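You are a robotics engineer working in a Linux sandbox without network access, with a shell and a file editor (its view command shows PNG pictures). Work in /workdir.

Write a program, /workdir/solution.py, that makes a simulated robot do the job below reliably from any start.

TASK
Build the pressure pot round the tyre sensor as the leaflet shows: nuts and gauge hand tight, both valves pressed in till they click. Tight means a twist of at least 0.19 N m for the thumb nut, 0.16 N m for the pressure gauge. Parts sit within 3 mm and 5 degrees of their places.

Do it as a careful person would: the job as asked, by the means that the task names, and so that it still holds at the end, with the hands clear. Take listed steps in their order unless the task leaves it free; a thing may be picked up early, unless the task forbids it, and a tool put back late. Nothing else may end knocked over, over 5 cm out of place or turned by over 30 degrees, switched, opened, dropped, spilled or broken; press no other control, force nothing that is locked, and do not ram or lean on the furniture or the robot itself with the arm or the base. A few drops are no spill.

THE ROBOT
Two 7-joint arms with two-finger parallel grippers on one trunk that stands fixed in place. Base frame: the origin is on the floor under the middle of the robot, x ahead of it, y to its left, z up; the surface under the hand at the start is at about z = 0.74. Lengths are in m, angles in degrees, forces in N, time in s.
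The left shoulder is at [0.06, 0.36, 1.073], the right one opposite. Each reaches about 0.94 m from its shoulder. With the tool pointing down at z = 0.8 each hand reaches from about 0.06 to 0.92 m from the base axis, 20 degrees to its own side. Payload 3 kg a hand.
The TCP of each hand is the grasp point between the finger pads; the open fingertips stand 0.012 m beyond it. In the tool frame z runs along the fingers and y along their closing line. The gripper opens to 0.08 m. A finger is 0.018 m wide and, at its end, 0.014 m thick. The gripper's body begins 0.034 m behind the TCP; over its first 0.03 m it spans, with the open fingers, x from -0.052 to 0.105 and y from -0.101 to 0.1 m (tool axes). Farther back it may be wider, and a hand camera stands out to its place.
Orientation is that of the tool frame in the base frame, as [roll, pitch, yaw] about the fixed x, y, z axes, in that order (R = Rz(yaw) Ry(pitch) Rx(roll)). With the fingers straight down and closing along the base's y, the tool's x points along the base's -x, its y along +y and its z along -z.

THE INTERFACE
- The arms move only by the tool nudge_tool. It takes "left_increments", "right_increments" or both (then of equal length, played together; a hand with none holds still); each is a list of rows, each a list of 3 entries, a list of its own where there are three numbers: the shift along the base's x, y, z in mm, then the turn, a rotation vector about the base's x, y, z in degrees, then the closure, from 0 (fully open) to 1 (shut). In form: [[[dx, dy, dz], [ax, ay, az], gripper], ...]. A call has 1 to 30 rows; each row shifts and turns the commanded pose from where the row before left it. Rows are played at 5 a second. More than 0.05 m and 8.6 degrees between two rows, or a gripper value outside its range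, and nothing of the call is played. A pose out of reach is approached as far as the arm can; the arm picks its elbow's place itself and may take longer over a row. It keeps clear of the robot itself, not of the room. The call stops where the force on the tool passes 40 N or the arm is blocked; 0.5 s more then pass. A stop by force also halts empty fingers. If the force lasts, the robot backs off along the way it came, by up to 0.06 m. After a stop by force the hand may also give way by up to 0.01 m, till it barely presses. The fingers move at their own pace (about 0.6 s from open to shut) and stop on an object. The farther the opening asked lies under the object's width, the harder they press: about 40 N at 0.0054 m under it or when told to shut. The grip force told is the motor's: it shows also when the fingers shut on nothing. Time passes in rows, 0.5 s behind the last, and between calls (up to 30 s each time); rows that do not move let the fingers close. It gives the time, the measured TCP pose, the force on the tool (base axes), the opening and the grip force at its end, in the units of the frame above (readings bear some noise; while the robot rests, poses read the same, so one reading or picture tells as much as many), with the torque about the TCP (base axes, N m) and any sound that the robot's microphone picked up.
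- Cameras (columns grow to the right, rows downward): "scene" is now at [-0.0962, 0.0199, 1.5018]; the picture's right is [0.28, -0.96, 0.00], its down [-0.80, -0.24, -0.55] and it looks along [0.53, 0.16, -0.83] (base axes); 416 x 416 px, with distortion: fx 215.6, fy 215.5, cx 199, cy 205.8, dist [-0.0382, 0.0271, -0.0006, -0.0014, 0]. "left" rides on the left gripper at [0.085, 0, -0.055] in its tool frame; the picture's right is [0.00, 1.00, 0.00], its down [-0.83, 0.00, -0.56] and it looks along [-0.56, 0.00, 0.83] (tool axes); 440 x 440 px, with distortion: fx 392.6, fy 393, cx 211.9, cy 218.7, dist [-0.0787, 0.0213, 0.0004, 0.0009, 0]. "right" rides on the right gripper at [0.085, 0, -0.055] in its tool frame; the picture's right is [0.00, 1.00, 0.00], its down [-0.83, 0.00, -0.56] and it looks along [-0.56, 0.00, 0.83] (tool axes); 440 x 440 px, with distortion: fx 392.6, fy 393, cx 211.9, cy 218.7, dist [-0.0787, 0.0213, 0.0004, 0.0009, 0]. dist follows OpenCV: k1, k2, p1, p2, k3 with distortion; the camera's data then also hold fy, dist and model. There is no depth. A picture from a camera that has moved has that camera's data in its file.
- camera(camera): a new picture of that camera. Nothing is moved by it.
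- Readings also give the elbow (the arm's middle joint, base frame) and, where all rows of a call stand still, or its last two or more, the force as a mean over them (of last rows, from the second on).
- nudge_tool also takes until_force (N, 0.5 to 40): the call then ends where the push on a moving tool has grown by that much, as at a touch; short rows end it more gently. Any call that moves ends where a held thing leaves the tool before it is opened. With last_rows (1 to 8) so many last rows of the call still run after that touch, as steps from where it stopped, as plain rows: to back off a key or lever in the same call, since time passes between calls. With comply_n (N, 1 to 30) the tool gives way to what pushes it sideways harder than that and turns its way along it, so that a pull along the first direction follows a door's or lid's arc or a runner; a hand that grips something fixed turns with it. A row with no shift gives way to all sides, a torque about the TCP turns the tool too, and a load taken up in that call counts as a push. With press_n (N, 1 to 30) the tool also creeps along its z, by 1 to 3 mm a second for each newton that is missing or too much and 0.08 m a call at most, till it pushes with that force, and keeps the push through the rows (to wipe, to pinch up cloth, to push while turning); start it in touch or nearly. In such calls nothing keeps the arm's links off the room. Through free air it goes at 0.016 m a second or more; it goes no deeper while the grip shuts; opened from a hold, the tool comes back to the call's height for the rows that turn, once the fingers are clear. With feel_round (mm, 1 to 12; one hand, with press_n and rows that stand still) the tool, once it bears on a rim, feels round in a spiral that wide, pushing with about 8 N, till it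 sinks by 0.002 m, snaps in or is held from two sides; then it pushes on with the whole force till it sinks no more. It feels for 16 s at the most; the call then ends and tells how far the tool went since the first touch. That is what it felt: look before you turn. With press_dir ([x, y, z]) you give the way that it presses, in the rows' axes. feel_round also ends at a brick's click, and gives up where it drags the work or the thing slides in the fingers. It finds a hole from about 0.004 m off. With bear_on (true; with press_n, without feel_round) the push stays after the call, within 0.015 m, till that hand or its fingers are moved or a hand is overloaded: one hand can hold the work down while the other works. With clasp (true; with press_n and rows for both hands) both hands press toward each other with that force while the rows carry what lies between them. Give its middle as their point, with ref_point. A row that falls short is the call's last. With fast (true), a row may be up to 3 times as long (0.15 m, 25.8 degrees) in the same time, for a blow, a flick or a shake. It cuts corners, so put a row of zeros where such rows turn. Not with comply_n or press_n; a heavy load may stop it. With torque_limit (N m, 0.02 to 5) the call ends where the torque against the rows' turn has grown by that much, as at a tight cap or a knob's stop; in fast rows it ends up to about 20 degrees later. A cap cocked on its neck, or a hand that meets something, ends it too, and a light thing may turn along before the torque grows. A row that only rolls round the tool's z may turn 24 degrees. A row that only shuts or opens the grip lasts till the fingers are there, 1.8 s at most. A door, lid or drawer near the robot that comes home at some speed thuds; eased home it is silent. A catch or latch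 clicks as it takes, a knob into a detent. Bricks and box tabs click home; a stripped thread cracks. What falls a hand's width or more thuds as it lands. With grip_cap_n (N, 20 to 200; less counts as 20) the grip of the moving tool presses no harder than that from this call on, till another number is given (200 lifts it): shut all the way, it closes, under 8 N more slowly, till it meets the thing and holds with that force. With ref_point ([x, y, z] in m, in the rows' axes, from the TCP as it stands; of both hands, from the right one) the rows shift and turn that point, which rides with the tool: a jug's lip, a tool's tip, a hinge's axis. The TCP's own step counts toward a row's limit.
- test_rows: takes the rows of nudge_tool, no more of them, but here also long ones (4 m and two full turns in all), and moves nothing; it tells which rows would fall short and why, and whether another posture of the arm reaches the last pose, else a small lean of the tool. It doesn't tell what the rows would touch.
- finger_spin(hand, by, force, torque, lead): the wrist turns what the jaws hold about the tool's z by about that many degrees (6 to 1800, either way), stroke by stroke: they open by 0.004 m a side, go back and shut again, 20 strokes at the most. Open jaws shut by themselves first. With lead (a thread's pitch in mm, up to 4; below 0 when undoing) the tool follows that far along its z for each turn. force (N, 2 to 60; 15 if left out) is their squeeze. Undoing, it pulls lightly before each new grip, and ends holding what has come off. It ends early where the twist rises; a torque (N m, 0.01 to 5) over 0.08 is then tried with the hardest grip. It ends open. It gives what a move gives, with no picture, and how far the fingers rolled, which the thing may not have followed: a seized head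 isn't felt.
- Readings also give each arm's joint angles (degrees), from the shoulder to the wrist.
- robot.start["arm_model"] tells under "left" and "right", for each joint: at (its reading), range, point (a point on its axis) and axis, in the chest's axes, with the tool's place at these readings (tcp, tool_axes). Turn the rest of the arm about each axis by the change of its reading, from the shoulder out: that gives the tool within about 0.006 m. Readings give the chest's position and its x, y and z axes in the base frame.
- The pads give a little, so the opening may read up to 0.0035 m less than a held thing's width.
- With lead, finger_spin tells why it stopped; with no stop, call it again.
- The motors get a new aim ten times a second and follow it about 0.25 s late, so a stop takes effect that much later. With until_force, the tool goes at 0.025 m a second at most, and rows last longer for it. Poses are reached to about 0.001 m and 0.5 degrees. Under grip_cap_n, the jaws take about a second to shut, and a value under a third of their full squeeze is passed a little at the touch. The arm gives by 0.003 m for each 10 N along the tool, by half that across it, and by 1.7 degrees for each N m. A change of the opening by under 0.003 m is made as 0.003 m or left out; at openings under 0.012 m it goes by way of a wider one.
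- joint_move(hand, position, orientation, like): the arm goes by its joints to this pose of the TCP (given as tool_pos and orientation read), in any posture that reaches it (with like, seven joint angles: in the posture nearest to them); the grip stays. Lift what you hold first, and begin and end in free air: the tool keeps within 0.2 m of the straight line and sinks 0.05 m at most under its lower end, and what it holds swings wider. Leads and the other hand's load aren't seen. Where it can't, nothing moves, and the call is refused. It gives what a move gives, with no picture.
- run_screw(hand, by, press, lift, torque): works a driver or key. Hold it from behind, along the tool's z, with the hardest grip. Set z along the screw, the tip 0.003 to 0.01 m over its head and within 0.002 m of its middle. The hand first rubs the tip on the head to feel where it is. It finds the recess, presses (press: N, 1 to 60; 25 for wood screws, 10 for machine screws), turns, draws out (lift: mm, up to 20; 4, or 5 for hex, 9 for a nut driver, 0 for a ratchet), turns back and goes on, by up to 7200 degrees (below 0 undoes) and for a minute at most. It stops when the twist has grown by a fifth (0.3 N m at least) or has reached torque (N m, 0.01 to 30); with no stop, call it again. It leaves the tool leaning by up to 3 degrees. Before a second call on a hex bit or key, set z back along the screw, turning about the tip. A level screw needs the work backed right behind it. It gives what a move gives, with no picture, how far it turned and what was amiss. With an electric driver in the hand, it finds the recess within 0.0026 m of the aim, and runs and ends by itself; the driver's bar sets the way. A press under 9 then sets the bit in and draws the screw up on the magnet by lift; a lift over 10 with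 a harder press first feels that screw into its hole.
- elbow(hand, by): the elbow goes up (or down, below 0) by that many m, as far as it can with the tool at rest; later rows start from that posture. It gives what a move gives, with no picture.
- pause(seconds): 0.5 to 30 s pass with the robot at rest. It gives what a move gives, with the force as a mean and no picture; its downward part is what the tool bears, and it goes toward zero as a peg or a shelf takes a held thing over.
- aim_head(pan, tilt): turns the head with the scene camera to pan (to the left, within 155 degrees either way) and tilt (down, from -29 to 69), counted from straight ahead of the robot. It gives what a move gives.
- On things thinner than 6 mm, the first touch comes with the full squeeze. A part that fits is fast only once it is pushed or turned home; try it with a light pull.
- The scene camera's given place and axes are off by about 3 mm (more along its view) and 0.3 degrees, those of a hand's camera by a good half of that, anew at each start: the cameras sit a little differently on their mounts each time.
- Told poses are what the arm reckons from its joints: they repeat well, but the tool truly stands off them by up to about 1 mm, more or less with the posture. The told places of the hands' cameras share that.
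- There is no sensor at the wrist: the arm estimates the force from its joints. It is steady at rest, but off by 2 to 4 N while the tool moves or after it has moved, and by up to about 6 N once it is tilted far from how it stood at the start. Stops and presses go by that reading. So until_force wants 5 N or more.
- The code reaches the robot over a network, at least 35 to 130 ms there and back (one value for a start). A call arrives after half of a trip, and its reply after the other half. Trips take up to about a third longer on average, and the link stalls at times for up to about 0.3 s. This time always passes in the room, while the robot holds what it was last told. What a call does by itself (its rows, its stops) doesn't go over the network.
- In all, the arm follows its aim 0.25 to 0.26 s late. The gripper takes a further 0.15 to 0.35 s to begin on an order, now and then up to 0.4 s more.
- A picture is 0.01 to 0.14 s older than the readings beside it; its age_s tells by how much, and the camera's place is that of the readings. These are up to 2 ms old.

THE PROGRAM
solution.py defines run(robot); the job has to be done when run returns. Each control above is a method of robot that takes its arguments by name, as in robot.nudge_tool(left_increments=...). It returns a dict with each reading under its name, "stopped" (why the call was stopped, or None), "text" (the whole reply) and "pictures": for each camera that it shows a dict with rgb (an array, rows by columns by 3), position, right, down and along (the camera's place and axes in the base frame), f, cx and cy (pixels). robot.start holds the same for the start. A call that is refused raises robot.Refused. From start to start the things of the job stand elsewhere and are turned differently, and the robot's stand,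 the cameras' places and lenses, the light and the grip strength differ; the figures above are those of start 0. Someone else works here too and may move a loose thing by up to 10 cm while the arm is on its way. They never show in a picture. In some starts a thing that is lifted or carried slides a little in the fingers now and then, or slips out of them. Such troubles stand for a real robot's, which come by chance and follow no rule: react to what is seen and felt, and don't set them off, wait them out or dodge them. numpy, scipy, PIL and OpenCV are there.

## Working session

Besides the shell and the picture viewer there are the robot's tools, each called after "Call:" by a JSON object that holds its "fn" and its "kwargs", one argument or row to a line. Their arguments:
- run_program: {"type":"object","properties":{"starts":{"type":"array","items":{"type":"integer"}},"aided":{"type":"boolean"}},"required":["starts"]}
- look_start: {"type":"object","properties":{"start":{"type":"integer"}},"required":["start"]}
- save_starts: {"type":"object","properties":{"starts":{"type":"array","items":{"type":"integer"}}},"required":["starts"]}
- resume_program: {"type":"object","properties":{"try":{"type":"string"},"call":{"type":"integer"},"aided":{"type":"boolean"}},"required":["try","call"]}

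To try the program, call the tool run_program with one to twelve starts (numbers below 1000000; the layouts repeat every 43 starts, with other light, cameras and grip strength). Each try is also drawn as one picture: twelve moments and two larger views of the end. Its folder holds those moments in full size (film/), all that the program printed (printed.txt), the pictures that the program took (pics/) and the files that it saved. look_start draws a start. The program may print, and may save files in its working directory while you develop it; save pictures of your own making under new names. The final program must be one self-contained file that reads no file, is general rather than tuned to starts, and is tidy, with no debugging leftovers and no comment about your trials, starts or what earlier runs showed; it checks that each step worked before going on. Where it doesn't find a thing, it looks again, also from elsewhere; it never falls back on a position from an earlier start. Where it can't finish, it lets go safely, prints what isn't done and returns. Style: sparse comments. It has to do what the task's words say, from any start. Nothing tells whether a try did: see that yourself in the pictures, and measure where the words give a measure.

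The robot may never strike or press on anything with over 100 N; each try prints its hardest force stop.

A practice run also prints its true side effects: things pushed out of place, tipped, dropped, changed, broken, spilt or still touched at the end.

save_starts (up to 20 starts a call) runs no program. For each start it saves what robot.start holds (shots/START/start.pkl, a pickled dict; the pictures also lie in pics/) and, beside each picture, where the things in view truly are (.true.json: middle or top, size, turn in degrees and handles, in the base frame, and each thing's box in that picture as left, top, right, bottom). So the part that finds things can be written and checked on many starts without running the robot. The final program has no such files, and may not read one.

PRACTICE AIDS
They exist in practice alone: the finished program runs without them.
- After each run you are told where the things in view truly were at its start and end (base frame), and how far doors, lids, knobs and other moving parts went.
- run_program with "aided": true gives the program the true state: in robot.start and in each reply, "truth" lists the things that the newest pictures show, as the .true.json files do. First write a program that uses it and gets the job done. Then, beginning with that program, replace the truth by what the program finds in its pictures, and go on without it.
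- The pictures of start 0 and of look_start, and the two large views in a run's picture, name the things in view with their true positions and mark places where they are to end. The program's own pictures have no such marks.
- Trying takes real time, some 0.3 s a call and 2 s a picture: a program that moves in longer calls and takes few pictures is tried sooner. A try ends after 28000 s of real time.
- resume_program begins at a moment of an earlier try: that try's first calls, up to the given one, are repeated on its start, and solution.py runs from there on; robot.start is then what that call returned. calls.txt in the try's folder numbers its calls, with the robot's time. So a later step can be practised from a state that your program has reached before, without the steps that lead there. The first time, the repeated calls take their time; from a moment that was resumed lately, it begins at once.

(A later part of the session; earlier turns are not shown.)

```bash
cd /workdir; cat src/g_find.py src/h_handle.py src/j_run.py
```

```text
# The parts in the order in which they are told apart, and how many there are.
COUNTS = {"base": 1, "seal": 2, "tube": 1, "lid": 1, "gauge": 1, "sensor": 1, "safety valve": 1, "filler valve": 1,
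          "washer": 3, "nut": 3}
LEAST_EDGES = dict.fromkeys(COUNTS, 0.42) | {"tube": 0.3}
NEAR_SWEEP = [(-90, -370), (70, -370), (70, -140), (-90, -140), (-90, 90), (70, 90), (70, 310), (-90, 310)]
FAR_SWEEP = [(-150, 440), (120, 460), (170, 200), (-170, 200), (-170, -30), (170, -30), (170, -260), (-170, -260),
             (-150, -480), (120, -480)]


class Gone(Trouble):
    """A thing is not where it was last seen."""


class Finder(Mover):
    """Keeps the picture of the world true."""

    def survey(self):
        world = self.world
        for arm in self.arms:
            self.park(arm)
        for pan, tilt in ((8, 50), (0, 58), (22, 45), (-10, 45)):
            self.link.call("aim_head", pan=pan, tilt=tilt)
            world.board, world.leaflet, score = find_furniture(View(self.link.call("camera", camera="scene")["pictures"]["scene"]))
            if score > 0.4:
                break
        else:
            raise Trouble("the parts board and the leaflet were not found")
        views = self.sweep(NEAR_SWEEP)
        for arm in self.arms:
            self.calibrate(arm, [view for view in views if view.arm is arm])
        board = refine_board(views, world.board)
        world.board, world.leaflet, world.brink = board, board @ inv(world.board) @ world.leaflet, find_brink(views, board)
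        if not self.take_stock(views):
            self.take_stock(views + self.sweep(FAR_SWEEP))

    def sweep(self, places):
        views = []
        for x, y in places:
            try:
                views.append(self.look(apply(self.world.board, [x, y, 0]), 330, self.arms[y > 0]))
            except Unreachable:
                continue
        return views

    def calibrate(self, arm, views):
        mount, share = max((find_mount(view) for view in views), key=lambda found: found[1], default=(None, 0))
        if share < 0.6:
            raise Trouble(f"the {arm.name} camera does not show its fingers")
        arm.mount, arm.tint = mount, np.median([board_tint(view, self.world.board) for view in views], 0)
        for view in views:
            view.camera = view.tool @ mount

    def take_stock(self, views):
        """Look for the parts that have not been found yet; tells whether none is missing."""
        world = self.world
        for kind, count in COUNTS.items():
            wanted = count - len(world.all(kind))
            if wanted:
                least = 0.62 if kind in ("washer", "gauge") else 0.4
                world.things += [Thing(kind, T) for score, T in search(kind, views, world, count=wanted) if score > least]
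        return len(world.things) == sum(COUNTS.values())

    def loose(self, kind):
        for _ in range(3):
            for thing in self.world.all(kind):
                if thing.seat is None:
                    return thing
            self.take_stock(self.sweep(NEAR_SWEEP + FAR_SWEEP))
        raise Trouble(f"no {kind} was found")

    def two_views(self, thing, arm=None):
        reach = 135 + 0.9 * RADII[thing.kind]
        first = self.look(thing.centre, reach, arm, skip=[thing])
        return [first, self.look(thing.centre, reach, first.arm, [first], [thing])]

    def measure(self, thing, arm=None):
        """Fix a thing's pose from close by, going after it if it has been moved."""
        for attempt in range(4):
            views = self.two_views(thing, arm)
            T, colour, edges = locate(thing.kind, views, thing.T, self.world, [thing], 25)
            log("measure", thing.kind, r1(colour, 2), r1(edges, 2), six(T))  #D
            if edges > LEAST_EDGES[thing.kind] and (colour > 0.45 or thing.kind in SHINY and edges > 0.55):
                thing.T, thing.views = raised(T, self.world.ground(T[:3, 3])) if thing.kind == "washer" else T, views
                return
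            self.find_again(thing, attempt)
            arm = None
        raise Trouble(f"the {thing.kind} could not be made out")

    def find_again(self, thing, effort=0):
        place = np.array([*thing.centre[:2], BOARD_Z])
        for step in range(min(effort, 2), 3):
            views = self.sweep((NEAR_SWEEP, NEAR_SWEEP + FAR_SWEEP)[step - 1]) if step else [self.look(place, 350, skip=[thing])]
            found = search(thing.kind, views, self.world, [thing])
            if found and found[0][0] > (0.5 if step < 2 else 0.4):
                thing.T, thing.views = found[0][1], []
                return
        raise Trouble(f"the {thing.kind} is nowhere to be seen")

    def confirm(self, thing, view):
        """Check with a newer view that a measured thing has not stirred, and sharpen its pose."""
        free, covers = unexplained(view, self.world.showing([thing])), self.world.bodies([thing])
        score, there = Window(view, thing.kind, thing.centre, free, 6).best(thing.T)
        edges = refit(thing.kind, thing.T, [view], [0.7] * 6, covers, (3, 2, 1.2, 0.8))[1]
        log("confirm", r1(score, 2), r1(gap(there[:3, 3], thing.T[:3, 3])), r1(edges, 2))  #D
        if edges < 0.45 and (score < 0.4 or gap(there[:3, 3], thing.T[:3, 3]) > 3.5):
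            raise Gone(f"the {thing.kind} has been moved")
        tilt = min(TILTS.get(thing.kind, 0.3), 3)
        thing.views = thing.views + [view]
        thing.T, _ = refit(thing.kind, thing.T, thing.views, [1, 1, 1, tilt, tilt, 2], covers, (2, 1.2, 0.8))
class Hold:
    """A way to grip a thing: the tool's pose in the thing's frame, and the jaws' width on it and before."""

    def __init__(self, tool, width, play, cost=0.0, squeeze=200, skims=False):
        self.tool, self.width, self.gape, self.cost = tool, width, width + play, cost
        self.squeeze, self.skims = squeeze, skims

    def fits(self, opening):
        return self.width - 4.5 < opening < self.width + 2


def leaning(point, depth, lean=0.0, roll=0.0):
    """The tool leaning about its closing line, with the point this deep between the pads."""
    return ahead(pose(point, turn(Z, roll) @ turn(Y, lean) @ DOWN), -depth)


def side_holds(height, width, leans, depths):
    return [Hold(leaning(height * Z, depth, lean), width, play, min(abs(lean), 90) / 45 + depth / 8 + (14 - play) / 6)
            for lean in leans for depth in depths for play in (14, 6)]


def end_holds(length):
    across = np.array([Y, Z, X]).T
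    return [Hold(ahead(pose(length / 2 * Z, across @ turn(Z, roll)), -8), length, 10, 2.5) for roll in (0, 180)]


def wall_holds(radius, height, width):
    return [Hold(leaning([0, radius, height], TIP, roll=roll), width, 12) for roll in (0, 180)]


VALVE_LEANS = (0, 20, -20, 50, 57, 63, 69, 76, 90, -50)
ODD_LEANS = (-65, -90, 110, -110, 135, -135, 155, -155, 180)
HOLDS = {
    "safety valve": side_holds(30, 19.7, VALVE_LEANS, (4, 7.5)),
    "filler valve": side_holds(23.5, 17.6, VALVE_LEANS, (4, 7.5)),
    "sensor": [Hold(leaning([x, 0, 7], TIP, lean, roll), 66.2, 13, abs(lean) / 20 + abs(x) / 5)
               for x in (0, 4, 6, 7.5) for lean in (0, 12, -12) for roll in (0, 180)],
    "seal": wall_holds(52.35, 1.5, 8.1),
    "tube": wall_holds(51.45, TUBE_HEIGHT - 13, 6.1),
    "lid": [Hold(leaning([0, 0, LID_PLATE + 4], TIP, roll=roll), 32, 16) for roll in range(0, 120, 15)],
    "washer": [Hold(leaning([0, 0, -4.5], TIP), 17.6, 10, squeeze=20), Hold(leaning([0, 0, 0.6], TIP), 17.6, 10, 3, 20, skims=True)],
    "nut": [Hold(leaning([0, 0, 5], TIP), 25.2, play, (14 - play) / 6) for play in (14, 6)],
    "gauge": [Hold(leaning([0, 0, 23], TIP), 50.4, 16)],
}
# Holds that only serve to put a thing down again in a better way.
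LOOSE_HOLDS = {
    "safety valve": side_holds(28, 19.7, ODD_LEANS, (4, 7.5)) + side_holds(17, 15.7, (-90, 90), (7.5,))
    + side_holds(0, 6.8, (-90, 90), (8.5,)) + end_holds(37.7),
    "filler valve": side_holds(21, 17.6, ODD_LEANS, (4, 7.5)) + side_holds(13, 17.6, (-90, 90), (7.5,))
    + side_holds(41, 7.2, (-90, 90), (7.5,)) + end_holds(47.7),
    "nut": side_holds(10, 25.2, [s * a for a in (12, 24, 36, 48, 62, 75, 90, 110, 130, 155, 180) for s in (1, -1)], (3, 6.5)),
    "gauge": side_holds(30, 50.4, (-90, -65, -50, -25, 25, 50, 65, 90), (2,)),
    "sensor": [Hold(leaning([0, y, 5], TIP, roll=roll), 29.2, 10, 1) for y in (-20, 20) for roll in (90, 270)],
}
SPINS = {kind: [turn(Z, a) for a in range(0, 360, step)]
         for kind, step in (dict.fromkeys(SHAPES, 15) | {"sensor": 360, "lid": 120, "seal": 6, "tube": 6}).items()}


def levelled(thing):
    """A round thing's pose, spun about its axis so that its y lies level."""
    axis = thing.T[:3, 2]
    if len(SPINS[thing.kind]) < 4 or angle(axis, Z) < 3:
        return thing.T
    y = unit(np.cross(Z, axis + 1e-6 * X))
    return pose(thing.T[:3, 3], np.array([np.cross(y, axis), y, axis]).T)


def standing(kind, R, spot):
    """The pose of a thing that touches the surface at this spot in this attitude."""
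    low = (np.vstack([apply(piece.at, piece.corners) for piece in SHAPES[kind]]) @ R.T)[:, 2].min()
    return pose(spot - (R @ MIDDLES[kind]) * [1, 1, 0] - low * Z, R)


class Plan:
    """Which hand takes a thing in which hold, turned how far about the thing's axis."""

    def __init__(self, cost=np.inf, arm=None, hold=None, spin=np.eye(3)):
        self.cost, self.arm, self.hold, self.spin = cost, arm, hold, spin


class Handler(Finder):
    """Picks things up and puts them down."""

    def holder(self, thing):
        return next((arm for arm in self.arms if arm.held is thing), None)

    def rate_spins(self, arm, thing, T, hold, opening, rise=0.0):
        """For each turn of a thing about its axis, the cost of holding it at this pose."""
        poses = np.array([T @ pose(R=R) @ hold.tool for R in SPINS[thing.kind]])
        return self.rate(arm, poses, opening, [thing], rise) + (abs(poses[:, 2, 1]) * 12) ** 2 / 3

    def plan_take(self, arm, thing, T, hold):
        cost = self.rate_spins(arm, thing, T, hold, hold.gape)
        return Plan(cost.min() + hold.cost, arm, hold, SPINS[thing.kind][cost.argmin()])

    def plan(self, thing, T, goal):
        """The cheapest way to take a thing from one pose to another in one grip."""
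        best = Plan()
        for hold in sorted(HOLDS[thing.kind], key=lambda hold: hold.cost):
            for arm in self.arms:
                bias = (1.0 if thing.views and thing.views[0].arm is not arm else 0) - arm.side * T[1, 3] / 400 + 1.5
                if bias + hold.cost < best.cost:
                    plan = self.plan_take(arm, thing, T, hold)
                    plan.cost += bias
                    if plan.cost < best.cost:
                        plan.cost += self.rate_spins(arm, thing, goal, hold, hold.width + 6, 25).min()
                        best = min(best, plan, key=lambda plan: plan.cost)
        return best

    def free_spots(self, thing):
        """Roomy places on the board, and on the lid once it is on."""
        world = self.world
        grid = apply(world.board, np.mgrid[-125:126:25, -350:351:25, :1].reshape(3, -1).T)
        bodies = [(BOARD[1:], world.board), (LEAFLET, world.leaflet)] + [other.body for other in world.things if other is not thing]
        room = np.minimum(distance(grid + 6 * Z, bodies), distance(grid + 60 * Z, bodies)) - RADII[thing.kind]
        merit = np.minimum(room, 70) - 0.12 * np.linalg.norm(grid[:, :2] - [480, 0], axis=1)
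        spots = []
        for k in np.argsort(-merit):
            if room[k] > 12 and len(spots) < 3 and all(gap(grid[k], spot) > 110 for spot in spots):
                spots.append(grid[k])
        lids = [lid for lid in world.all("lid") if lid.seat is not None and thing.kind == "nut"]
        return spots + [apply(lid.T, 38 * heading(a) + LID_PLATE * Z) for lid in lids for a in (60, 180, 300)]

    def plan_restage(self, thing, takes, goal=None):
        """The cheapest of these grips for laying a thing down where it can be taken for its goal, and its pose at letting go."""
        kind = thing.kind
        lying, drop = "valve" in kind, 6 if kind == "washer" else 0
        tips = (0, 12, -12, 24, -24) if lying or kind == "nut" else (0,)
        options = [(yaw, side, tip) for yaw in range(0, 360, 30) for side in ((90, -90) if lying else (0,)) for tip in tips]
        best, final, onward = Plan(), None, {}
        for number, spot in enumerate(self.free_spots(thing)):
            poses = np.array([standing(kind, turn(Z, yaw) @ turn(Y, side + tip), spot + drop * Z) for yaw, side, tip in options])
            for take in sorted(takes, key=lambda take: take.cost)[:30]:
                if not take.cost + 1 < best.cost:
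                    break
                total = take.cost + number / 3 + self.rate(take.arm, poses @ take.hold.tool, take.hold.width + 6, [thing], 25)
                total += np.array([abs(tip) * (0.6 if spot[2] > BOARD_Z + 5 else 0.15) for _, _, tip in options])
                for k in np.argsort(total)[:6]:
                    if not total[k] + 1 < best.cost:
                        break
                    yaw, side, _ = options[k]
                    key = number, (yaw + side) % 360 if lying or kind in ("sensor", "lid") else 0
                    if key not in onward:
                        laid = standing(kind, turn(Z, yaw) @ turn(Y, side), spot)
                        onward[key] = 1 if goal is None else self.plan(thing, laid, goal).cost
                    if total[k] + onward[key] < best.cost:
                        best, final = Plan(total[k] + onward[key], take.arm, take.hold, take.spin), poses[k]
        return best, final

    def fetch(self, thing, goal):
        """Get the thing into a hand so that it can be put at its goal."""
        for _ in range(8):
            if self.holder(thing):
                break
            try:
                self.measure(thing, self.plan(thing, levelled(thing), goal).arm)
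                thing.T = levelled(thing)
                plan = self.plan(thing, thing.T, goal)
                if plan.cost > 9:
                    holds = HOLDS[thing.kind] + LOOSE_HOLDS.get(thing.kind, [])
                    takes = [self.plan_take(arm, thing, thing.T, hold) for hold in holds for arm in self.arms]
                    detour, final = self.plan_restage(thing, takes, goal)
                    log("restage", r1(plan.cost), r1(detour.cost), six(thing.T))  #D
                    if detour.cost < plan.cost:
                        self.take(thing, detour)
                        self.set_down(detour.arm, final)
                        continue
                if not plan.arm:
                    raise Unreachable(f"there is no way to grip the {thing.kind}")
                self.take(thing, plan)
                log("fetched", plan.arm.name, r1(plan.cost), "open", r1(plan.arm.opening), six(plan.hold.tool))  #D
            except Gone as gone:
                print(gone)
                self.find_again(thing)
        if not self.holder(thing):
            raise Trouble(f"the {thing.kind} could not be picked up")
        return self.holder(thing)

    def put_away(self, arm):
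        _, final = self.plan_restage(arm.held, [Plan(0, arm, arm.grasp)])
        if final is None:
            raise Unreachable(f"there is no place to put the {arm.held.kind} down")
        self.set_down(arm, final)

    def set_down(self, arm, T):
        self.travel(arm, shifted(T @ inv(arm.hold), 20 * Z))
        self.study_grip(arm, arm.picture())
        goal = T @ inv(arm.hold)
        arm.line(shifted(goal, 6 * Z))
        arm.guarded(shifted(goal, -1.5 * Z), 5, 1.5)
        self.release(arm, arm.grasp.gape)

    def take(self, thing, plan):
        arm, hold = plan.arm, plan.hold
        thing.T = thing.T @ pose(R=plan.spin)
        if arm.closure:
            arm.grip(80)
        self.travel(arm, ahead(thing.T @ hold.tool, -STANDOFF))
        self.confirm(thing, arm.picture())
        goal = thing.T @ hold.tool
        arm.grip(hold.gape)
        arm.line(ahead(goal, -STANDOFF + 8))
        if not arm.guarded(goal, 9):
            arm.trim(goal, 0.5, 2)
        elif np.linalg.norm(arm.tool[:3, 3] - goal[:3, 3]) < 2.5:
            arm.play([ahead(arm.aim, -1)])
        else:
            self.release(arm, hold.gape)
            raise Gone(f"the fingers met something on the way to the {thing.kind}")
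        if hold.skims and arm.guarded(ahead(arm.aim, 5), 5, 1):
            goal = ahead(goal, (inv(goal) @ arm.tool)[2, 3] - 0.6)
        miss = (inv(arm.tool) @ goal)[:3, 3]
        arm.grip(0, grip_cap_n=hold.squeeze)
        if not hold.fits(arm.opening):
            self.release(arm, hold.gape)
            raise Gone(f"the fingers did not close on the {thing.kind}")
        self.world.things.remove(thing)
        arm.held, arm.hold, arm.grasp = thing, pose(miss * [1, 0, 1]) @ inv(hold.tool), hold
        arm.line(shifted(arm.aim, 30 * Z), 8)

    def release(self, arm, opening):
        """Let go and draw the hand back along its fingers."""
        thing, arm.held = arm.held, None
        if thing:
            thing.T, thing.views = arm.tool @ arm.hold, []
            self.world.things.append(thing)
        if arm.tool[2, 3] > arm.aim[2, 3] + 0.8:
            arm.play([pose(arm.tool[:3, 3], arm.aim[:3, :3])])
        arm.grip(opening)
        arm.line(ahead(arm.aim, -14), 7)
        arm.line(ahead(arm.aim, 14 - STANDOFF))
        arm.grip(80, grip_cap_n=200)

    def study_grip(self, arm, view):
        """Measure how the thing really lies between the pads, allowing for a slide; gives how sure that is."""
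        local, kind = view.from_tool(), arm.held.kind
        pinch = pose((0, 0, 6))
        shape = placed(SHAPES[kind], inv(pinch) @ arm.hold)
        spread = [1, 0.3, 1, 6 if kind == "washer" else 0.7, 3, 0.7]

        def settle(start):
            return fit([local], shape, start, spread, (6, 4, 2, 1.2, 0.8), spacing=2.5)

        T, share = settle(pinch)
        if share < 0.6:
            down = -view.tool[2, :3] * [1, 0, 1]
            slides = [pose(R=turn(Y, a)) for a in (-25, -15, -7, 7, 15, 25)] + [pose(d * down) for d in (-4, 4, 8)]
            slid = settle(max((settle(pinch @ slide) for slide in slides), key=lambda found: found[1])[0])
            T, share = slid if slid[1] > share + 0.08 else (T, share)
        arm.hold = T @ inv(pinch) @ arm.hold
        return share
def run(robot):
    job = Builder(robot)
    begin(job)  #D
    try:
        job.survey()
        job.measure(job.loose("base"))
        job.build()
        epilogue(job)  #D
    except Trouble as trouble:
        print(f"Stopped: {trouble}.")
    finally:
        job.withdraw()
        left = [kind for _, kind, _ in job.steps()[job.step:]]
        print("Not done: " + ", ".join(left) + "." if left else "The pot is built.")
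```

```bash
cd /workdir; cat src/b_models.py; cat dev/x_dev.py dev/x_end.py dev/tp.py dev/off.py
```

```text
ROD_RADIUS, ROD_TOP, PLATE_TOP, DISC_TOP, SOCKET_TOP = 61.0, 106.0, 16.0, 26.0, 30.0
SEAL_HEIGHT, TUBE_HEIGHT, LID_PLATE, LID_TOP, WASHER_HEIGHT = 5.0, 55.0, 8.0, 28.0, 3.0
LID_LEVEL = PLATE_TOP + 2 * SEAL_HEIGHT + TUBE_HEIGHT
RODS = [ROD_RADIUS * heading(a) for a in (0, 120, 240)]
SOCKETS = {"safety valve": np.array([-78.0, -55.0, SOCKET_TOP]), "filler valve": np.array([-78.0, 55.0, SOCKET_TOP])}
VALVE_STEM, GAUGE_STEM, BRACKET_HEIGHT = 11.7, 10.0, 6.0
STEM = pose((14.5, 0, 8.3), turn(Y, 69.7))

SHAPES = {
    "base": [Block((-96.6, 77.3), (-79.4, 79.4), (2.3, PLATE_TOP - 0.3), colour="blue"), Block((-94, 75), (-77, 77), (0, 2), rims="", colour=None),
             Round(46.7, PLATE_TOP, 22, rims="t", wall=False), Round(45.6, 22, DISC_TOP, rims="t", wall=False),
             Block((-23.5, 11.5), (-36, 36), (DISC_TOP, DISC_TOP + BRACKET_HEIGHT), rims="", colour=None),
             Round(10.8, PLATE_TOP, SOCKET_TOP - 0.2, 3.7, pose(SOCKETS["safety valve"] * [1, 1, 0]), holes="t", colour="red"),
             Round(10.8, PLATE_TOP, SOCKET_TOP - 0.2, 6.05, pose(SOCKETS["filler valve"] * [1, 1, 0]), holes="t", colour="brass"),
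             *[Round(2.95, PLATE_TOP, ROD_TOP - 1.3, at=pose(p), rims="") for p in RODS],
             *[Round(2.15, ROD_TOP - 1.3, ROD_TOP - 0.3, at=pose(p), rims="t", wall=False) for p in RODS]],
    "safety valve": [Round(3.4, 0, 11.5, rims="b"), Round(7.8, 11.5, 29.5, rims="b", colour="red"),
                     Round(9.75, 29.5, 37.2, colour="red")],
    "filler valve": [Round(4.8, 0, 11.6, rims="b", colour="brass"), Round(8.8, 11.6, 27.6, colour="brass"),
                     Round(6, 27.6, 29.5, rims="", wall=False, colour="brass"), Round(3.6, 29.5, 47.3, rims="t", colour="brass")],
    "sensor": [Block((-14.5, 14.5), (-33, 33), (0.1, 13.1), 8, colour="black"), Block((-8.1, 8.1), (3.8, 26.1), (13.4, 13.41), rims="t"),
               Round(6.7, 3, 20, at=STEM, rims="t"), Round(4.4, 20, 31, at=STEM, rims="", wall=False),
               Round(3.7, 31, 37.5, at=STEM, colour="brass")],
    "seal": [Round(56.4, 0.3, SEAL_HEIGHT - 0.6, 48.3, colour="red")],
    "tube": [Round(54.45, 0, TUBE_HEIGHT - 1, 48.4, colour="teal")],
    "lid": [Round(56.9, 0.2, LID_PLATE - 0.3, arcs=lambda a: abs(wrap(a, 120)) > 11.5),
            Round(16.1, LID_PLATE - 0.3, LID_TOP - 0.8, 6.35, holes="t"),
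            *[Round(12, 0.2, LID_PLATE - 0.3, 3.45, flat(*p, yaw_of(p)), arcs=lambda a: abs(wrap(a)) < 112) for p in RODS]],
    "washer": [Round(8.8, 0, WASHER_HEIGHT, 3.8)],
    "nut": [Round(7.4, 0, 5, 3.1, rims="b", colour="brass"), Round(12.6, 5, 14.3, 3.4, colour="black")],
    "gauge": [Round(5, 0, 18.5, rims="b", colour="brass"), Round(24.9, 18.5, 34.7, colour="black"), Round(25.3, 34.7, 39.8, rims="t"),
              Round(22.4, 39.8, 39.81, rims="t", wall=False)],
}

# The board's frame lies on its top face, x away from the robot.
PEGS = [np.array([-35.0, y, 8.0]) for y in (-150, -205, -260)]
HOLDERS = [Round(12.2, 0, 14.3, 4.3, flat(-75, -330, 0), holes="t"), Round(13.6, 0, 14.3, 5.6, flat(0, -330, 0), holes="t"),
           Round(13.6, 0, 14.3, 5.6, flat(95, -330, 0), holes="t")]
RAILS = [Block((x - 60, x + 60), (y + s - 2.5, y + s + 2.5), (0, 8), rims="t")
         for x, y in ((85, 330), (-65, 330), (80, -190)) for s in (-30, 30)]
BOARD = [Block((-165, 165), (-400, 400), (TABLE_Z - BOARD_Z, 0), rims="t"), *HOLDERS, *RAILS,
         *[Round(5.5, 0, 8, at=pose(p * [1, 1, 0]), rims="", wall=False) for p in PEGS]]
FLOOR = [Block((x, x + 100), (y, y + 200), (-1, 0)) for x in (-299, -199, -99) for y in range(-700, 700, 200)]
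# The leaflet's frame lies on the table at the middle of its front foot.
LEAFLET = [Block((-8, 100), (-222, 222), (0, 290), at=pose(R=turn(Y, 20)))]

MOUNT = pose((85, 0, -54.45), np.array([Y, -unit([0.8266, 0, 0.5628]), unit([-0.5628, 0, 0.8266])]).T)
PAD_OUTLINE = np.array([
    [9.81, 8.74, -2.06], [9.82, 8.52, 9.22], [9.68, -1.95, 9.11], [1.66, 0.23, 13.06], [1.49, 0.29, 11.02],
    [-3.29, 0.22, 13.18], [-8.02, 0.21, 11.98], [-10.3, 0.5, 7.39], [-6.39, 0.48, 2.37], [-9.46, 0.25, 1.98],
    [-6.73, -0.85, -5.9], [-7.22, 7.55, -5.82]])
TIP = 12.0
PALM = [Block((-23.5, 23.5), (-103, 103), (-70, -34)), Block((-31, 31), (-103, 103), (-120, -70)),
        Block((-53, -23), (-19, 19), (-80, -41)),
        Block((-20, 20), (-18, 18), (-26, 1), at=MOUNT @ pose(R=turn(Z, 90))),
        Block((23, 80), (-7, 7), (-100, -70)), Round(47, -260, -107)]


def fingers(opening):
    half = opening / 2
    return [Block((-w, w), sorted((s * (half + a), s * (half + b))), zs)
            for s in (-1, 1) for w, a, b, zs in ((9, 0, 14.5, (-6, TIP)), (10, 7, 21, (-16, -6)), (11, 11, 27, (-34, -16)))]


def pad_outlines(opening):
    return [Wire((PAD_OUTLINE + Y * opening / 2) * [1, s, 1]) for s in (-1, 1)]
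import pickle,time,os,json
CLOCK=[None]; CAP=[1700,3300]
def log(*a): print('%4d'%(CLOCK[0].state.get('time_s',0) if CLOCK[0] else 0),*a,flush=True)
KNOWN=('time_s','left_','right_','left j','right j','chest','head pan')
def news(r): return ' | '.join(l for l in r['text'].split('\n') if not l.startswith(KNOWN))
def keep(job,name):
    name='k%02d_%s'%(getattr(job,'step',0),name)
    while os.path.exists(name+'.pkl'): name+='+'
    w=job.world; out={'arm_model':job.model,'world':(w.board,w.leaflet,w.brink),'things':[{k:v for k,v in vars(t).items() if k not in('shape','views')} for t in w.things],
      'step':getattr(job,'step',0),'time':job.link.state['time_s'],'calls':job.link.robot.n,
      'arms':[(a.mount,a.tint,a.aim,a.closure,a.held and a.held.kind,a.hold,a.grasp and vars(a.grasp)) for a in job.arms]}
    pickle.dump(out,open(name+'.pkl','wb'))
def restore(robot,cls,f):
    d=pickle.load(open(f,'rb')); robot.start.setdefault('arm_model',d['arm_model']); robot.n=d.get('calls',0)
    if 'time_s' not in robot.start: robot.start=dict(robot.pause(seconds=.5),arm_model=d['arm_model'])
    job=cls(robot); job.model=d['arm_model']; w=job.world; w.board,w.leaflet,w.brink=d['world']; job.step=d.get('step',0); CLOCK[0]=job.link
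    for v in d['things']: t=Thing(v['kind'],v['T']); v.pop('shape',0); vars(t).update(v); w.things.append(t)
    for a,(m,tint,aim,c,held,hold,g) in zip(job.arms,d['arms']):
        a.mount,a.tint,a.aim,a.closure,a.hold=m,tint,aim,c,hold; a.aim=aim if np.linalg.norm(aim[:3,3]-a.tool[:3,3])<2 else (print('REPLAY OFF',a.name,six(inv(aim)@a.tool)),a.tool)[1]; a.held=held and Thing(held,np.eye(4))
        if g: a.grasp=Hold(None,0,0); vars(a.grasp).update(g)
    return job
def fresh(robot,cls):
    j=cls(robot); j.model=robot.start['arm_model']; CLOCK[0]=j.link; return j
r1=lambda x,n=1:np.round(x,n).tolist()
def six(T): return r1(np.r_[T[:3,3],rotvec(T[:3,:3])])
def snap(name,view,bodies,half=None):
    im=cv2.resize(np.clip(view.rgb[...,::-1]*120/np.median(view.rgb),0,255).astype(np.uint8),None,fx=2,fy=2,interpolation=cv2.INTER_CUBIC)
    view=copy.copy(view); view.covers=view.covers[:1]
    for k,(shape,T) in enumerate(bodies):
        for u in Trace(view,shape,T,3,[b for j,b in enumerate(bodies) if j!=k],4).uv: cv2.circle(im,tuple(np.round((u*2+.5)*8).astype(int)),6,(0,255,0),-1,cv2.LINE_AA,3)
    cv2.imwrite(name+'.jpg',im,[cv2.IMWRITE_JPEG_QUALITY,88])
class Tape:
    def __init__(s,robot): s.r=robot; s.start=robot.start; s.Refused=robot.Refused; s.tape=[]; s.n=0
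    def __getattr__(s,name):
        def f(**k):
            s.n+=1
            if s.n>CAP[0] or CLOCK[0] and CLOCK[0].state.get('time_s',0)>CAP[1]: raise SystemError('CAP')
            try: r=getattr(s.r,name)(**k)
            except s.Refused as e: s.tape.append((name,k,str(e))); raise
            s.tape.append((name,k,r)); return r
        return f
def taped(fn):
    def run(robot):
        t=Tape(robot)
        if getattr(robot,'offline',0)==1: return fn(t)
        try: fn(t)
        except Exception as e:
            import traceback; print('CRASH',repr(e),' < '.join('%s:%d'%(f.name,f.lineno) for f in traceback.extract_tb(e.__traceback__)[::-1][:6]))
        finally:
            pickle.dump((t.start,t.tape[:400]),open('tape.pkl','wb'))
            for k in range(400,len(t.tape),400): pickle.dump(t.tape[k:k+400],open('tape%d.pkl'%(k//400),'wb'))
    return run
def where(e):
    import traceback; return ' < '.join(f.name for f in traceback.extract_tb(e.__traceback__)[::-1][:5])
def begin(j): j.model=j.link.state['arm_model']; CLOCK[0]=j.link
def epilogue(j): pass
run=taped(run)
"tp.py RUN t0 t1: the calls between two times"
import sys
from replay import *
d,start,tape=load(sys.argv[1]); t=0
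K=('time_s','left_','right_','left j','right j','chest','head pan')
for n,k,r in tape:
    if isinstance(r,str): print(t,n,'REFUSED',r[:200]); continue
    t=r.get('time_s',t)
    if float(sys.argv[2])<=t<=float(sys.argv[3]):
        h='left' if 'left_increments' in k or k.get('hand')=='left' or k.get('camera')=='left' else 'right'; rows=k.get(h+'_increments')
        o={a:b for a,b in k.items() if 'incr' not in a}
        if n=='camera': print(t,n,h); continue
        print(t,n[:6],h[0],rows and (len(rows),np.round(np.sum([x[0] for x in rows],0),1).tolist(),np.round(np.sum([x[1] for x in rows],0)).tolist(),round(80-80*rows[-1][2],1)),o or '',np.round(np.array(r[h+'_tool_pos'])*1e3,1).tolist(),'F',r[h+'_force'],'Tz',r[h+'_torque'][2],'w',round(r[h+'_grip_width']*1e3,1),r[h+'_grasp_force'],' | '.join(l[:260] for l in r['text'].split('\n') if not l.startswith(K) and not l.startswith('stops so')))
"offline job from a kept state, with the current sources"
from replay import *
import glob
def job(run,name,cls='Builder'):
    g={}; src='\n\n'.join(open(f).read() for f in sorted(glob.glob('/workdir/src/*.py'))+['/workdir/dev/x_dev.py']); exec(compile(src,'src','exec'),g)
    d,start,tape=load(run)
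    class R: pass
    r=R(); r.start=dict(start); r.start.setdefault('time_s',0)
    if 'chest position' not in r.start: r.start.update([x for n,k,x in tape if isinstance(x,dict) and 'time_s' in x][0])
    return g,g['restore'](r,g[cls],d+'/'+name+'.pkl')
```

```bash
cd /workdir; grep -n -i "spin\|heard\|STEP\|pull\|roll\|inspect\|TROUBLE" runs/034_start88/printed.txt | tail -90 | cut -c1-330
```

```text
110: 591 STEP 6 lid
119: 646 inspect 0.79 [0.2, -0.2, -0.1, -0.2, 0.1, 0.0]
120: 646 STEP 7 washer
136: 711 inspect 0.63 [-0.4, 0.2, 0.2, 1.2, -1.3, 0.0]
137: 711 STEP 8 washer
150: 763 inspect 0.63 [0.2, 0.5, -0.6, -0.3, 0.3, -0.0]
151: 763 STEP 9 washer
156: 788 TROUBLE play < follow < travel < bring < fit_on_rods
161: 811 TROUBLE fetch < bring < fit_on_rods < see_through
172: 857 inspect 0.62 [-0.1, 0.2, -0.0, 1.1, -0.9, -0.0]
173: 857 STEP 10 nut
184: 905 roll [-0.4, 0.4, 5.5] [1.2, -4.9, 3.2] 25.1
185: 906 roll [-0.8, 0.7, 5.5] [-2.3, -5.1, 3.5] 25.1
186: 907 roll [-1.1, 1.2, 5.1] [-8.7, -2.6, 7.0] 25.1
187: 909 roll [-0.0, 1.4, 4.9] [-11.8, 0.0, 5.1] 25.1
188: 910 pull True 4.9 4.9 [-3.4, -1.1, -1.0]
189: 973 spin 3.3 [-0.2, 0.9, 16.1] [1.0, 0.0, 0.0] fingers rolled: 930.0 | strokes: 6
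190:1035 spin 1.1 [-0.1, 1.0, 16.1] [1.6, -1.2, -1.7] fingers rolled: 900.0 | strokes: 6
191:1061 spin 0.8 [-0.2, 0.9, 16.1] [0.9, -1.0, -1.0] fingers rolled: 126.0 | strokes: 3 | stopped: the twist at the wrist rose to the torque asked for
192:1066 STEP 11 nut
202:1104 roll [0.4, 0.6, 4.9] [-1.4, 2.4, 7.6] 23.4
203:1105 roll [-0.1, 0.7, 4.7] [0.7, 3.9, 5.0] 23.4
204:1106 roll [-0.5, 0.9, 4.5] [2.9, 2.8, 6.0] 23.4
205:1108 roll [-0.1, 1.7, 4.2] [5.8, 0.5, 5.2] 23.4
206:1109 pull True 4.2 4.2 [3.8, -1.7, -0.8]
207:1172 spin 0.9 [-0.4, 1.3, 15.7] [0.6, -0.8, -0.1] fingers rolled: 940.0 | strokes: 6
208:1235 spin -2.3 [-0.5, 1.9, 15.7] [-0.1, -1.0, -0.9] fingers rolled: 900.0 | strokes: 6
209:1278 spin -2.6 [-0.5, 2.0, 15.7] [1.4, -0.3, -1.0] fingers rolled: 184.0 | strokes: 5 | stopped: the twist at the wrist rose to the torque asked for
210:1283 STEP 12 nut
219:1318 roll [-0.7, 0.3, 5.7] [1.4, -5.2, 3.4] 23.4
220:1320 roll [-0.8, 0.6, 5.5] [-5.2, -6.2, 4.7] 23.4
221:1321 roll [-0.8, 0.6, 5.1] [-10.2, -4.0, 6.1] 23.4
222:1322 roll [-0.5, 0.7, 4.8] [-10.0, 2.0, 3.6] 23.4
223:1323 pull True 4.8 4.8 [0.2, -1.0, -0.4]
224:1387 spin 2.4 [-1.2, 0.2, 15.8] [0.6, 0.4, -0.9] fingers rolled: 940.0 | strokes: 6
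225:1451 spin 1.3 [-1.8, 1.1, 15.8] [0.3, -0.4, -0.8] fingers rolled: 900.0 | strokes: 6
226:1476 spin 0.6 [-1.9, 0.8, 15.8] [0.5, -0.1, -0.5] fingers rolled: 102.0 | strokes: 3 | stopped: the twist at the wrist rose to the torque asked for
228:1485 inspect 0.62 [0.3, 0.8, -0.5, 1.6, -3.3, 0.0]
230:1533 spin 1.1 [-2.0, 0.7, 16.8] [0.6, 0.0, -1.2] fingers rolled: 332.0 | strokes: 5 | stopped: the twist at the wrist rose to the torque asked for
232:1542 inspect 0.6 [0.2, -0.1, -0.7, -1.2, -3.0, 0.0]
234:1623 spin 3.2 [-2.3, 2.7, 17.2] [-0.1, -0.7, -1.4] fingers rolled: 881.0 | strokes: 7
235:1673 spin 4.8 [-0.8, 0.5, 17.2] [0.7, 0.2, -1.4] fingers rolled: 189.0 | strokes: 5 | stopped: the twist at the wrist rose to the torque asked for
237:1682 inspect 0.59 [-1.0, 0.9, -4.5, 3.2, 2.1, -0.0]
239:1724 spin 0.8 [-1.3, 0.1, 16.8] [1.1, -0.3, -1.3] fingers rolled: 189.0 | strokes: 5 | stopped: the twist at the wrist rose to the torque asked for
241:1729 TROUBLE tighten < fit_screwed < see_through
244:1738 inspect 0.55 [-0.8, 0.4, -1.1, 2.2, 1.2, 0.0]
246:1758 spin 0.0 [-0.9, -0.6, 16.8] [1.1, -0.4, -1.0] fingers rolled: 2.0 | strokes: 2 | stopped: the twist at the wrist rose to the torque asked for
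248:1768 inspect 0.57 [-0.6, 0.9, 2.4, 1.8, 3.3, 0.0]
250:1811 spin -0.3 [-1.1, 0.2, 17.1] [1.1, -0.9, -1.6] fingers rolled: 174.0 | strokes: 5 | stopped: the twist at the wrist rose to the torque asked for
252:1820 inspect 0.59 [-0.3, 1.2, 0.6, 3.0, -0.4, 0.0]
254:1863 spin 0.3 [-0.8, -0.8, 16.9] [0.3, -0.8, -0.9] fingers rolled: 174.0 | strokes: 5 | stopped: the twist at the wrist rose to the torque asked for
256:1871 inspect 0.56 [-0.3, 0.9, -0.3, 2.9, -0.1, -0.0]
258:1936 spin 1.2 [-0.9, 0.1, 17.3] [0.6, -0.1, -1.3] fingers rolled: 495.0 | strokes: 7 | stopped: the twist at the wrist rose to the torque asked for
260:1941 TROUBLE tighten < fit_screwed < see_through
263:1950 inspect 0.54 [-1.1, -0.3, -0.5, -0.1, 3.6, 0.0]
265:1995 spin 0.2 [-0.6, 0.2, 16.9] [0.0, -0.8, -0.6] fingers rolled: 189.0 | strokes: 5 | stopped: the twist at the wrist rose to the torque asked for
267:2004 inspect 0.46 [0.2, -0.9, -0.7, -1.5, -1.1, -0.0]
269:2028 spin 0.1 [-1.4, -0.0, 16.5] [0.4, 0.0, -0.2] fingers rolled: 39.0 | strokes: 2 | stopped: the twist at the wrist rose to the torque asked for
271:2036 inspect 0.49 [-0.4, 0.7, -1.1, 1.6, -1.0, 0.0]
273:2081 spin 0.5 [-0.9, 0.1, 16.7] [0.3, -0.1, -0.7] fingers rolled: 217.0 | strokes: 5 | stopped: the twist at the wrist rose to the torque asked for
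275:2089 inspect 0.57 [-0.7, 0.4, -0.7, 2.3, 1.1, -0.0]
277:2109 spin -0.4 [-1.2, 0.9, 17.3] [0.8, -0.1, -0.6] fingers rolled: 1.0 | strokes: 2 | stopped: the twist at the wrist rose to the torque asked for
279:2117 inspect 0.58 [-0.5, 0.6, -0.8, 1.4, 1.5, -0.0]
281:2183 spin 0.5 [-1.0, -0.3, 17.0] [0.5, -1.0, -0.1] fingers rolled: 342.0 | strokes: 7 | stopped: the twist at the wrist rose to the torque asked for
283:2191 inspect 0.57 [-0.8, -0.0, -0.5, -2.0, 2.3, -0.0]
285:2215 spin 0.3 [-1.0, -0.3, 17.1] [1.2, -0.8, -0.4] fingers rolled: 95.0 | strokes: 3 | stopped: the twist at the wrist rose to the torque asked for
287:2224 inspect 0.57 [-0.7, 0.8, -0.3, 2.6, 1.3, -0.0]
289:2259 spin 0.7 [-1.3, -0.3, 17.1] [0.6, 0.1, -1.2] fingers rolled: 189.0 | strokes: 4 | stopped: the twist at the wrist rose to the torque asked for
291:2263 TROUBLE tighten < fit_screwed < see_through
294:2272 inspect 0.58 [-0.7, 0.7, -0.1, 3.1, 1.1, 0.0]
296:2359 spin 1.0 [-1.6, 0.0, 17.2] [1.2, -0.6, -0.8] fingers rolled: 736.0 | strokes: 9 | stopped: the twist at the wrist rose to the torque asked for
298:2368 inspect 0.61 [-0.2, -0.1, -1.4, -2.1, -0.9, -0.0]
300:2435 spin 1.3 [-0.1, 0.7, 17.1] [0.6, -0.5, -1.4] fingers rolled: 574.0 | strokes: 7 | stopped: the twist at the wrist rose to the torque asked for
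302:2444 inspect 0.58 [-0.0, 1.2, -0.6, 3.2, -1.7, -0.0]
304:2483 spin 1.1 [-0.4, 0.2, 17.5] [0.3, -0.7, -0.2] fingers rolled: 192.0 | strokes: 4 | stopped: the twist at the wrist rose to the torque asked for
306:2487 TROUBLE tighten < fit_screwed < see_through
309:2497 inspect 0.57 [-0.5, 0.9, -1.0, 3.2, 0.7, 0.0]
311:2551 spin 1.0 [-1.0, -0.5, 16.4] [0.5, 0.0, -0.2] fingers rolled: 170.0 | strokes: 6 | stopped: the twist at the wrist rose to the torque asked for
313:2559 inspect 0.58 [0.0, 1.1, -0.4, 3.3, -1.5, 0.0]
315:2620 spin 1.9 [-1.0, -0.1, 17.1] [1.3, -1.1, -0.5] fingers rolled: 412.0 | strokes: 7 | stopped: the twist at the wrist rose to the torque asked for
317:2628 inspect 0.57 [0.4, 0.2, -1.3, 0.1, -3.3, -0.0]
319:2670 spin 1.1 [-0.6, -0.2, 17.1] [0.3, -0.6, -0.6] fingers rolled: 155.0 | strokes: 5 | stopped: the twist at the wrist rose to the torque asked for
321:2675 TROUBLE tighten < fit_screwed < see_through
324:2683 inspect 0.59 [-0.8, 0.6, -1.2, 3.2, 0.5, 0.0]
326:2717 spin 0.5 [-1.3, 0.3, 16.8] [1.5, -0.3, -1.0] fingers rolled: 189.0 | strokes: 4 | stopped: the twist at the wrist rose to the torque asked for
328:2725 inspect 0.6 [-1.1, 0.8, -0.3, 2.8, 2.1, 0.0]
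330:2778 spin 1.2 [-0.9, -0.9, 16.1] [0.6, -0.1, 0.3] fingers rolled: 213.0 | strokes: 6 | stopped: the twist at the wrist rose to the torque asked for
332:2786 inspect 0.59 [-0.5, 1.0, -1.1, 3.1, -0.5, -0.0]
334:2821 spin 0.5 [-0.9, 0.3, 17.8] [1.0, -0.6, -1.3] fingers rolled: 188.0 | strokes: 4 | stopped: the twist at the wrist rose to the torque asked for
336:2826 TROUBLE tighten < fit_screwed < see_through
```

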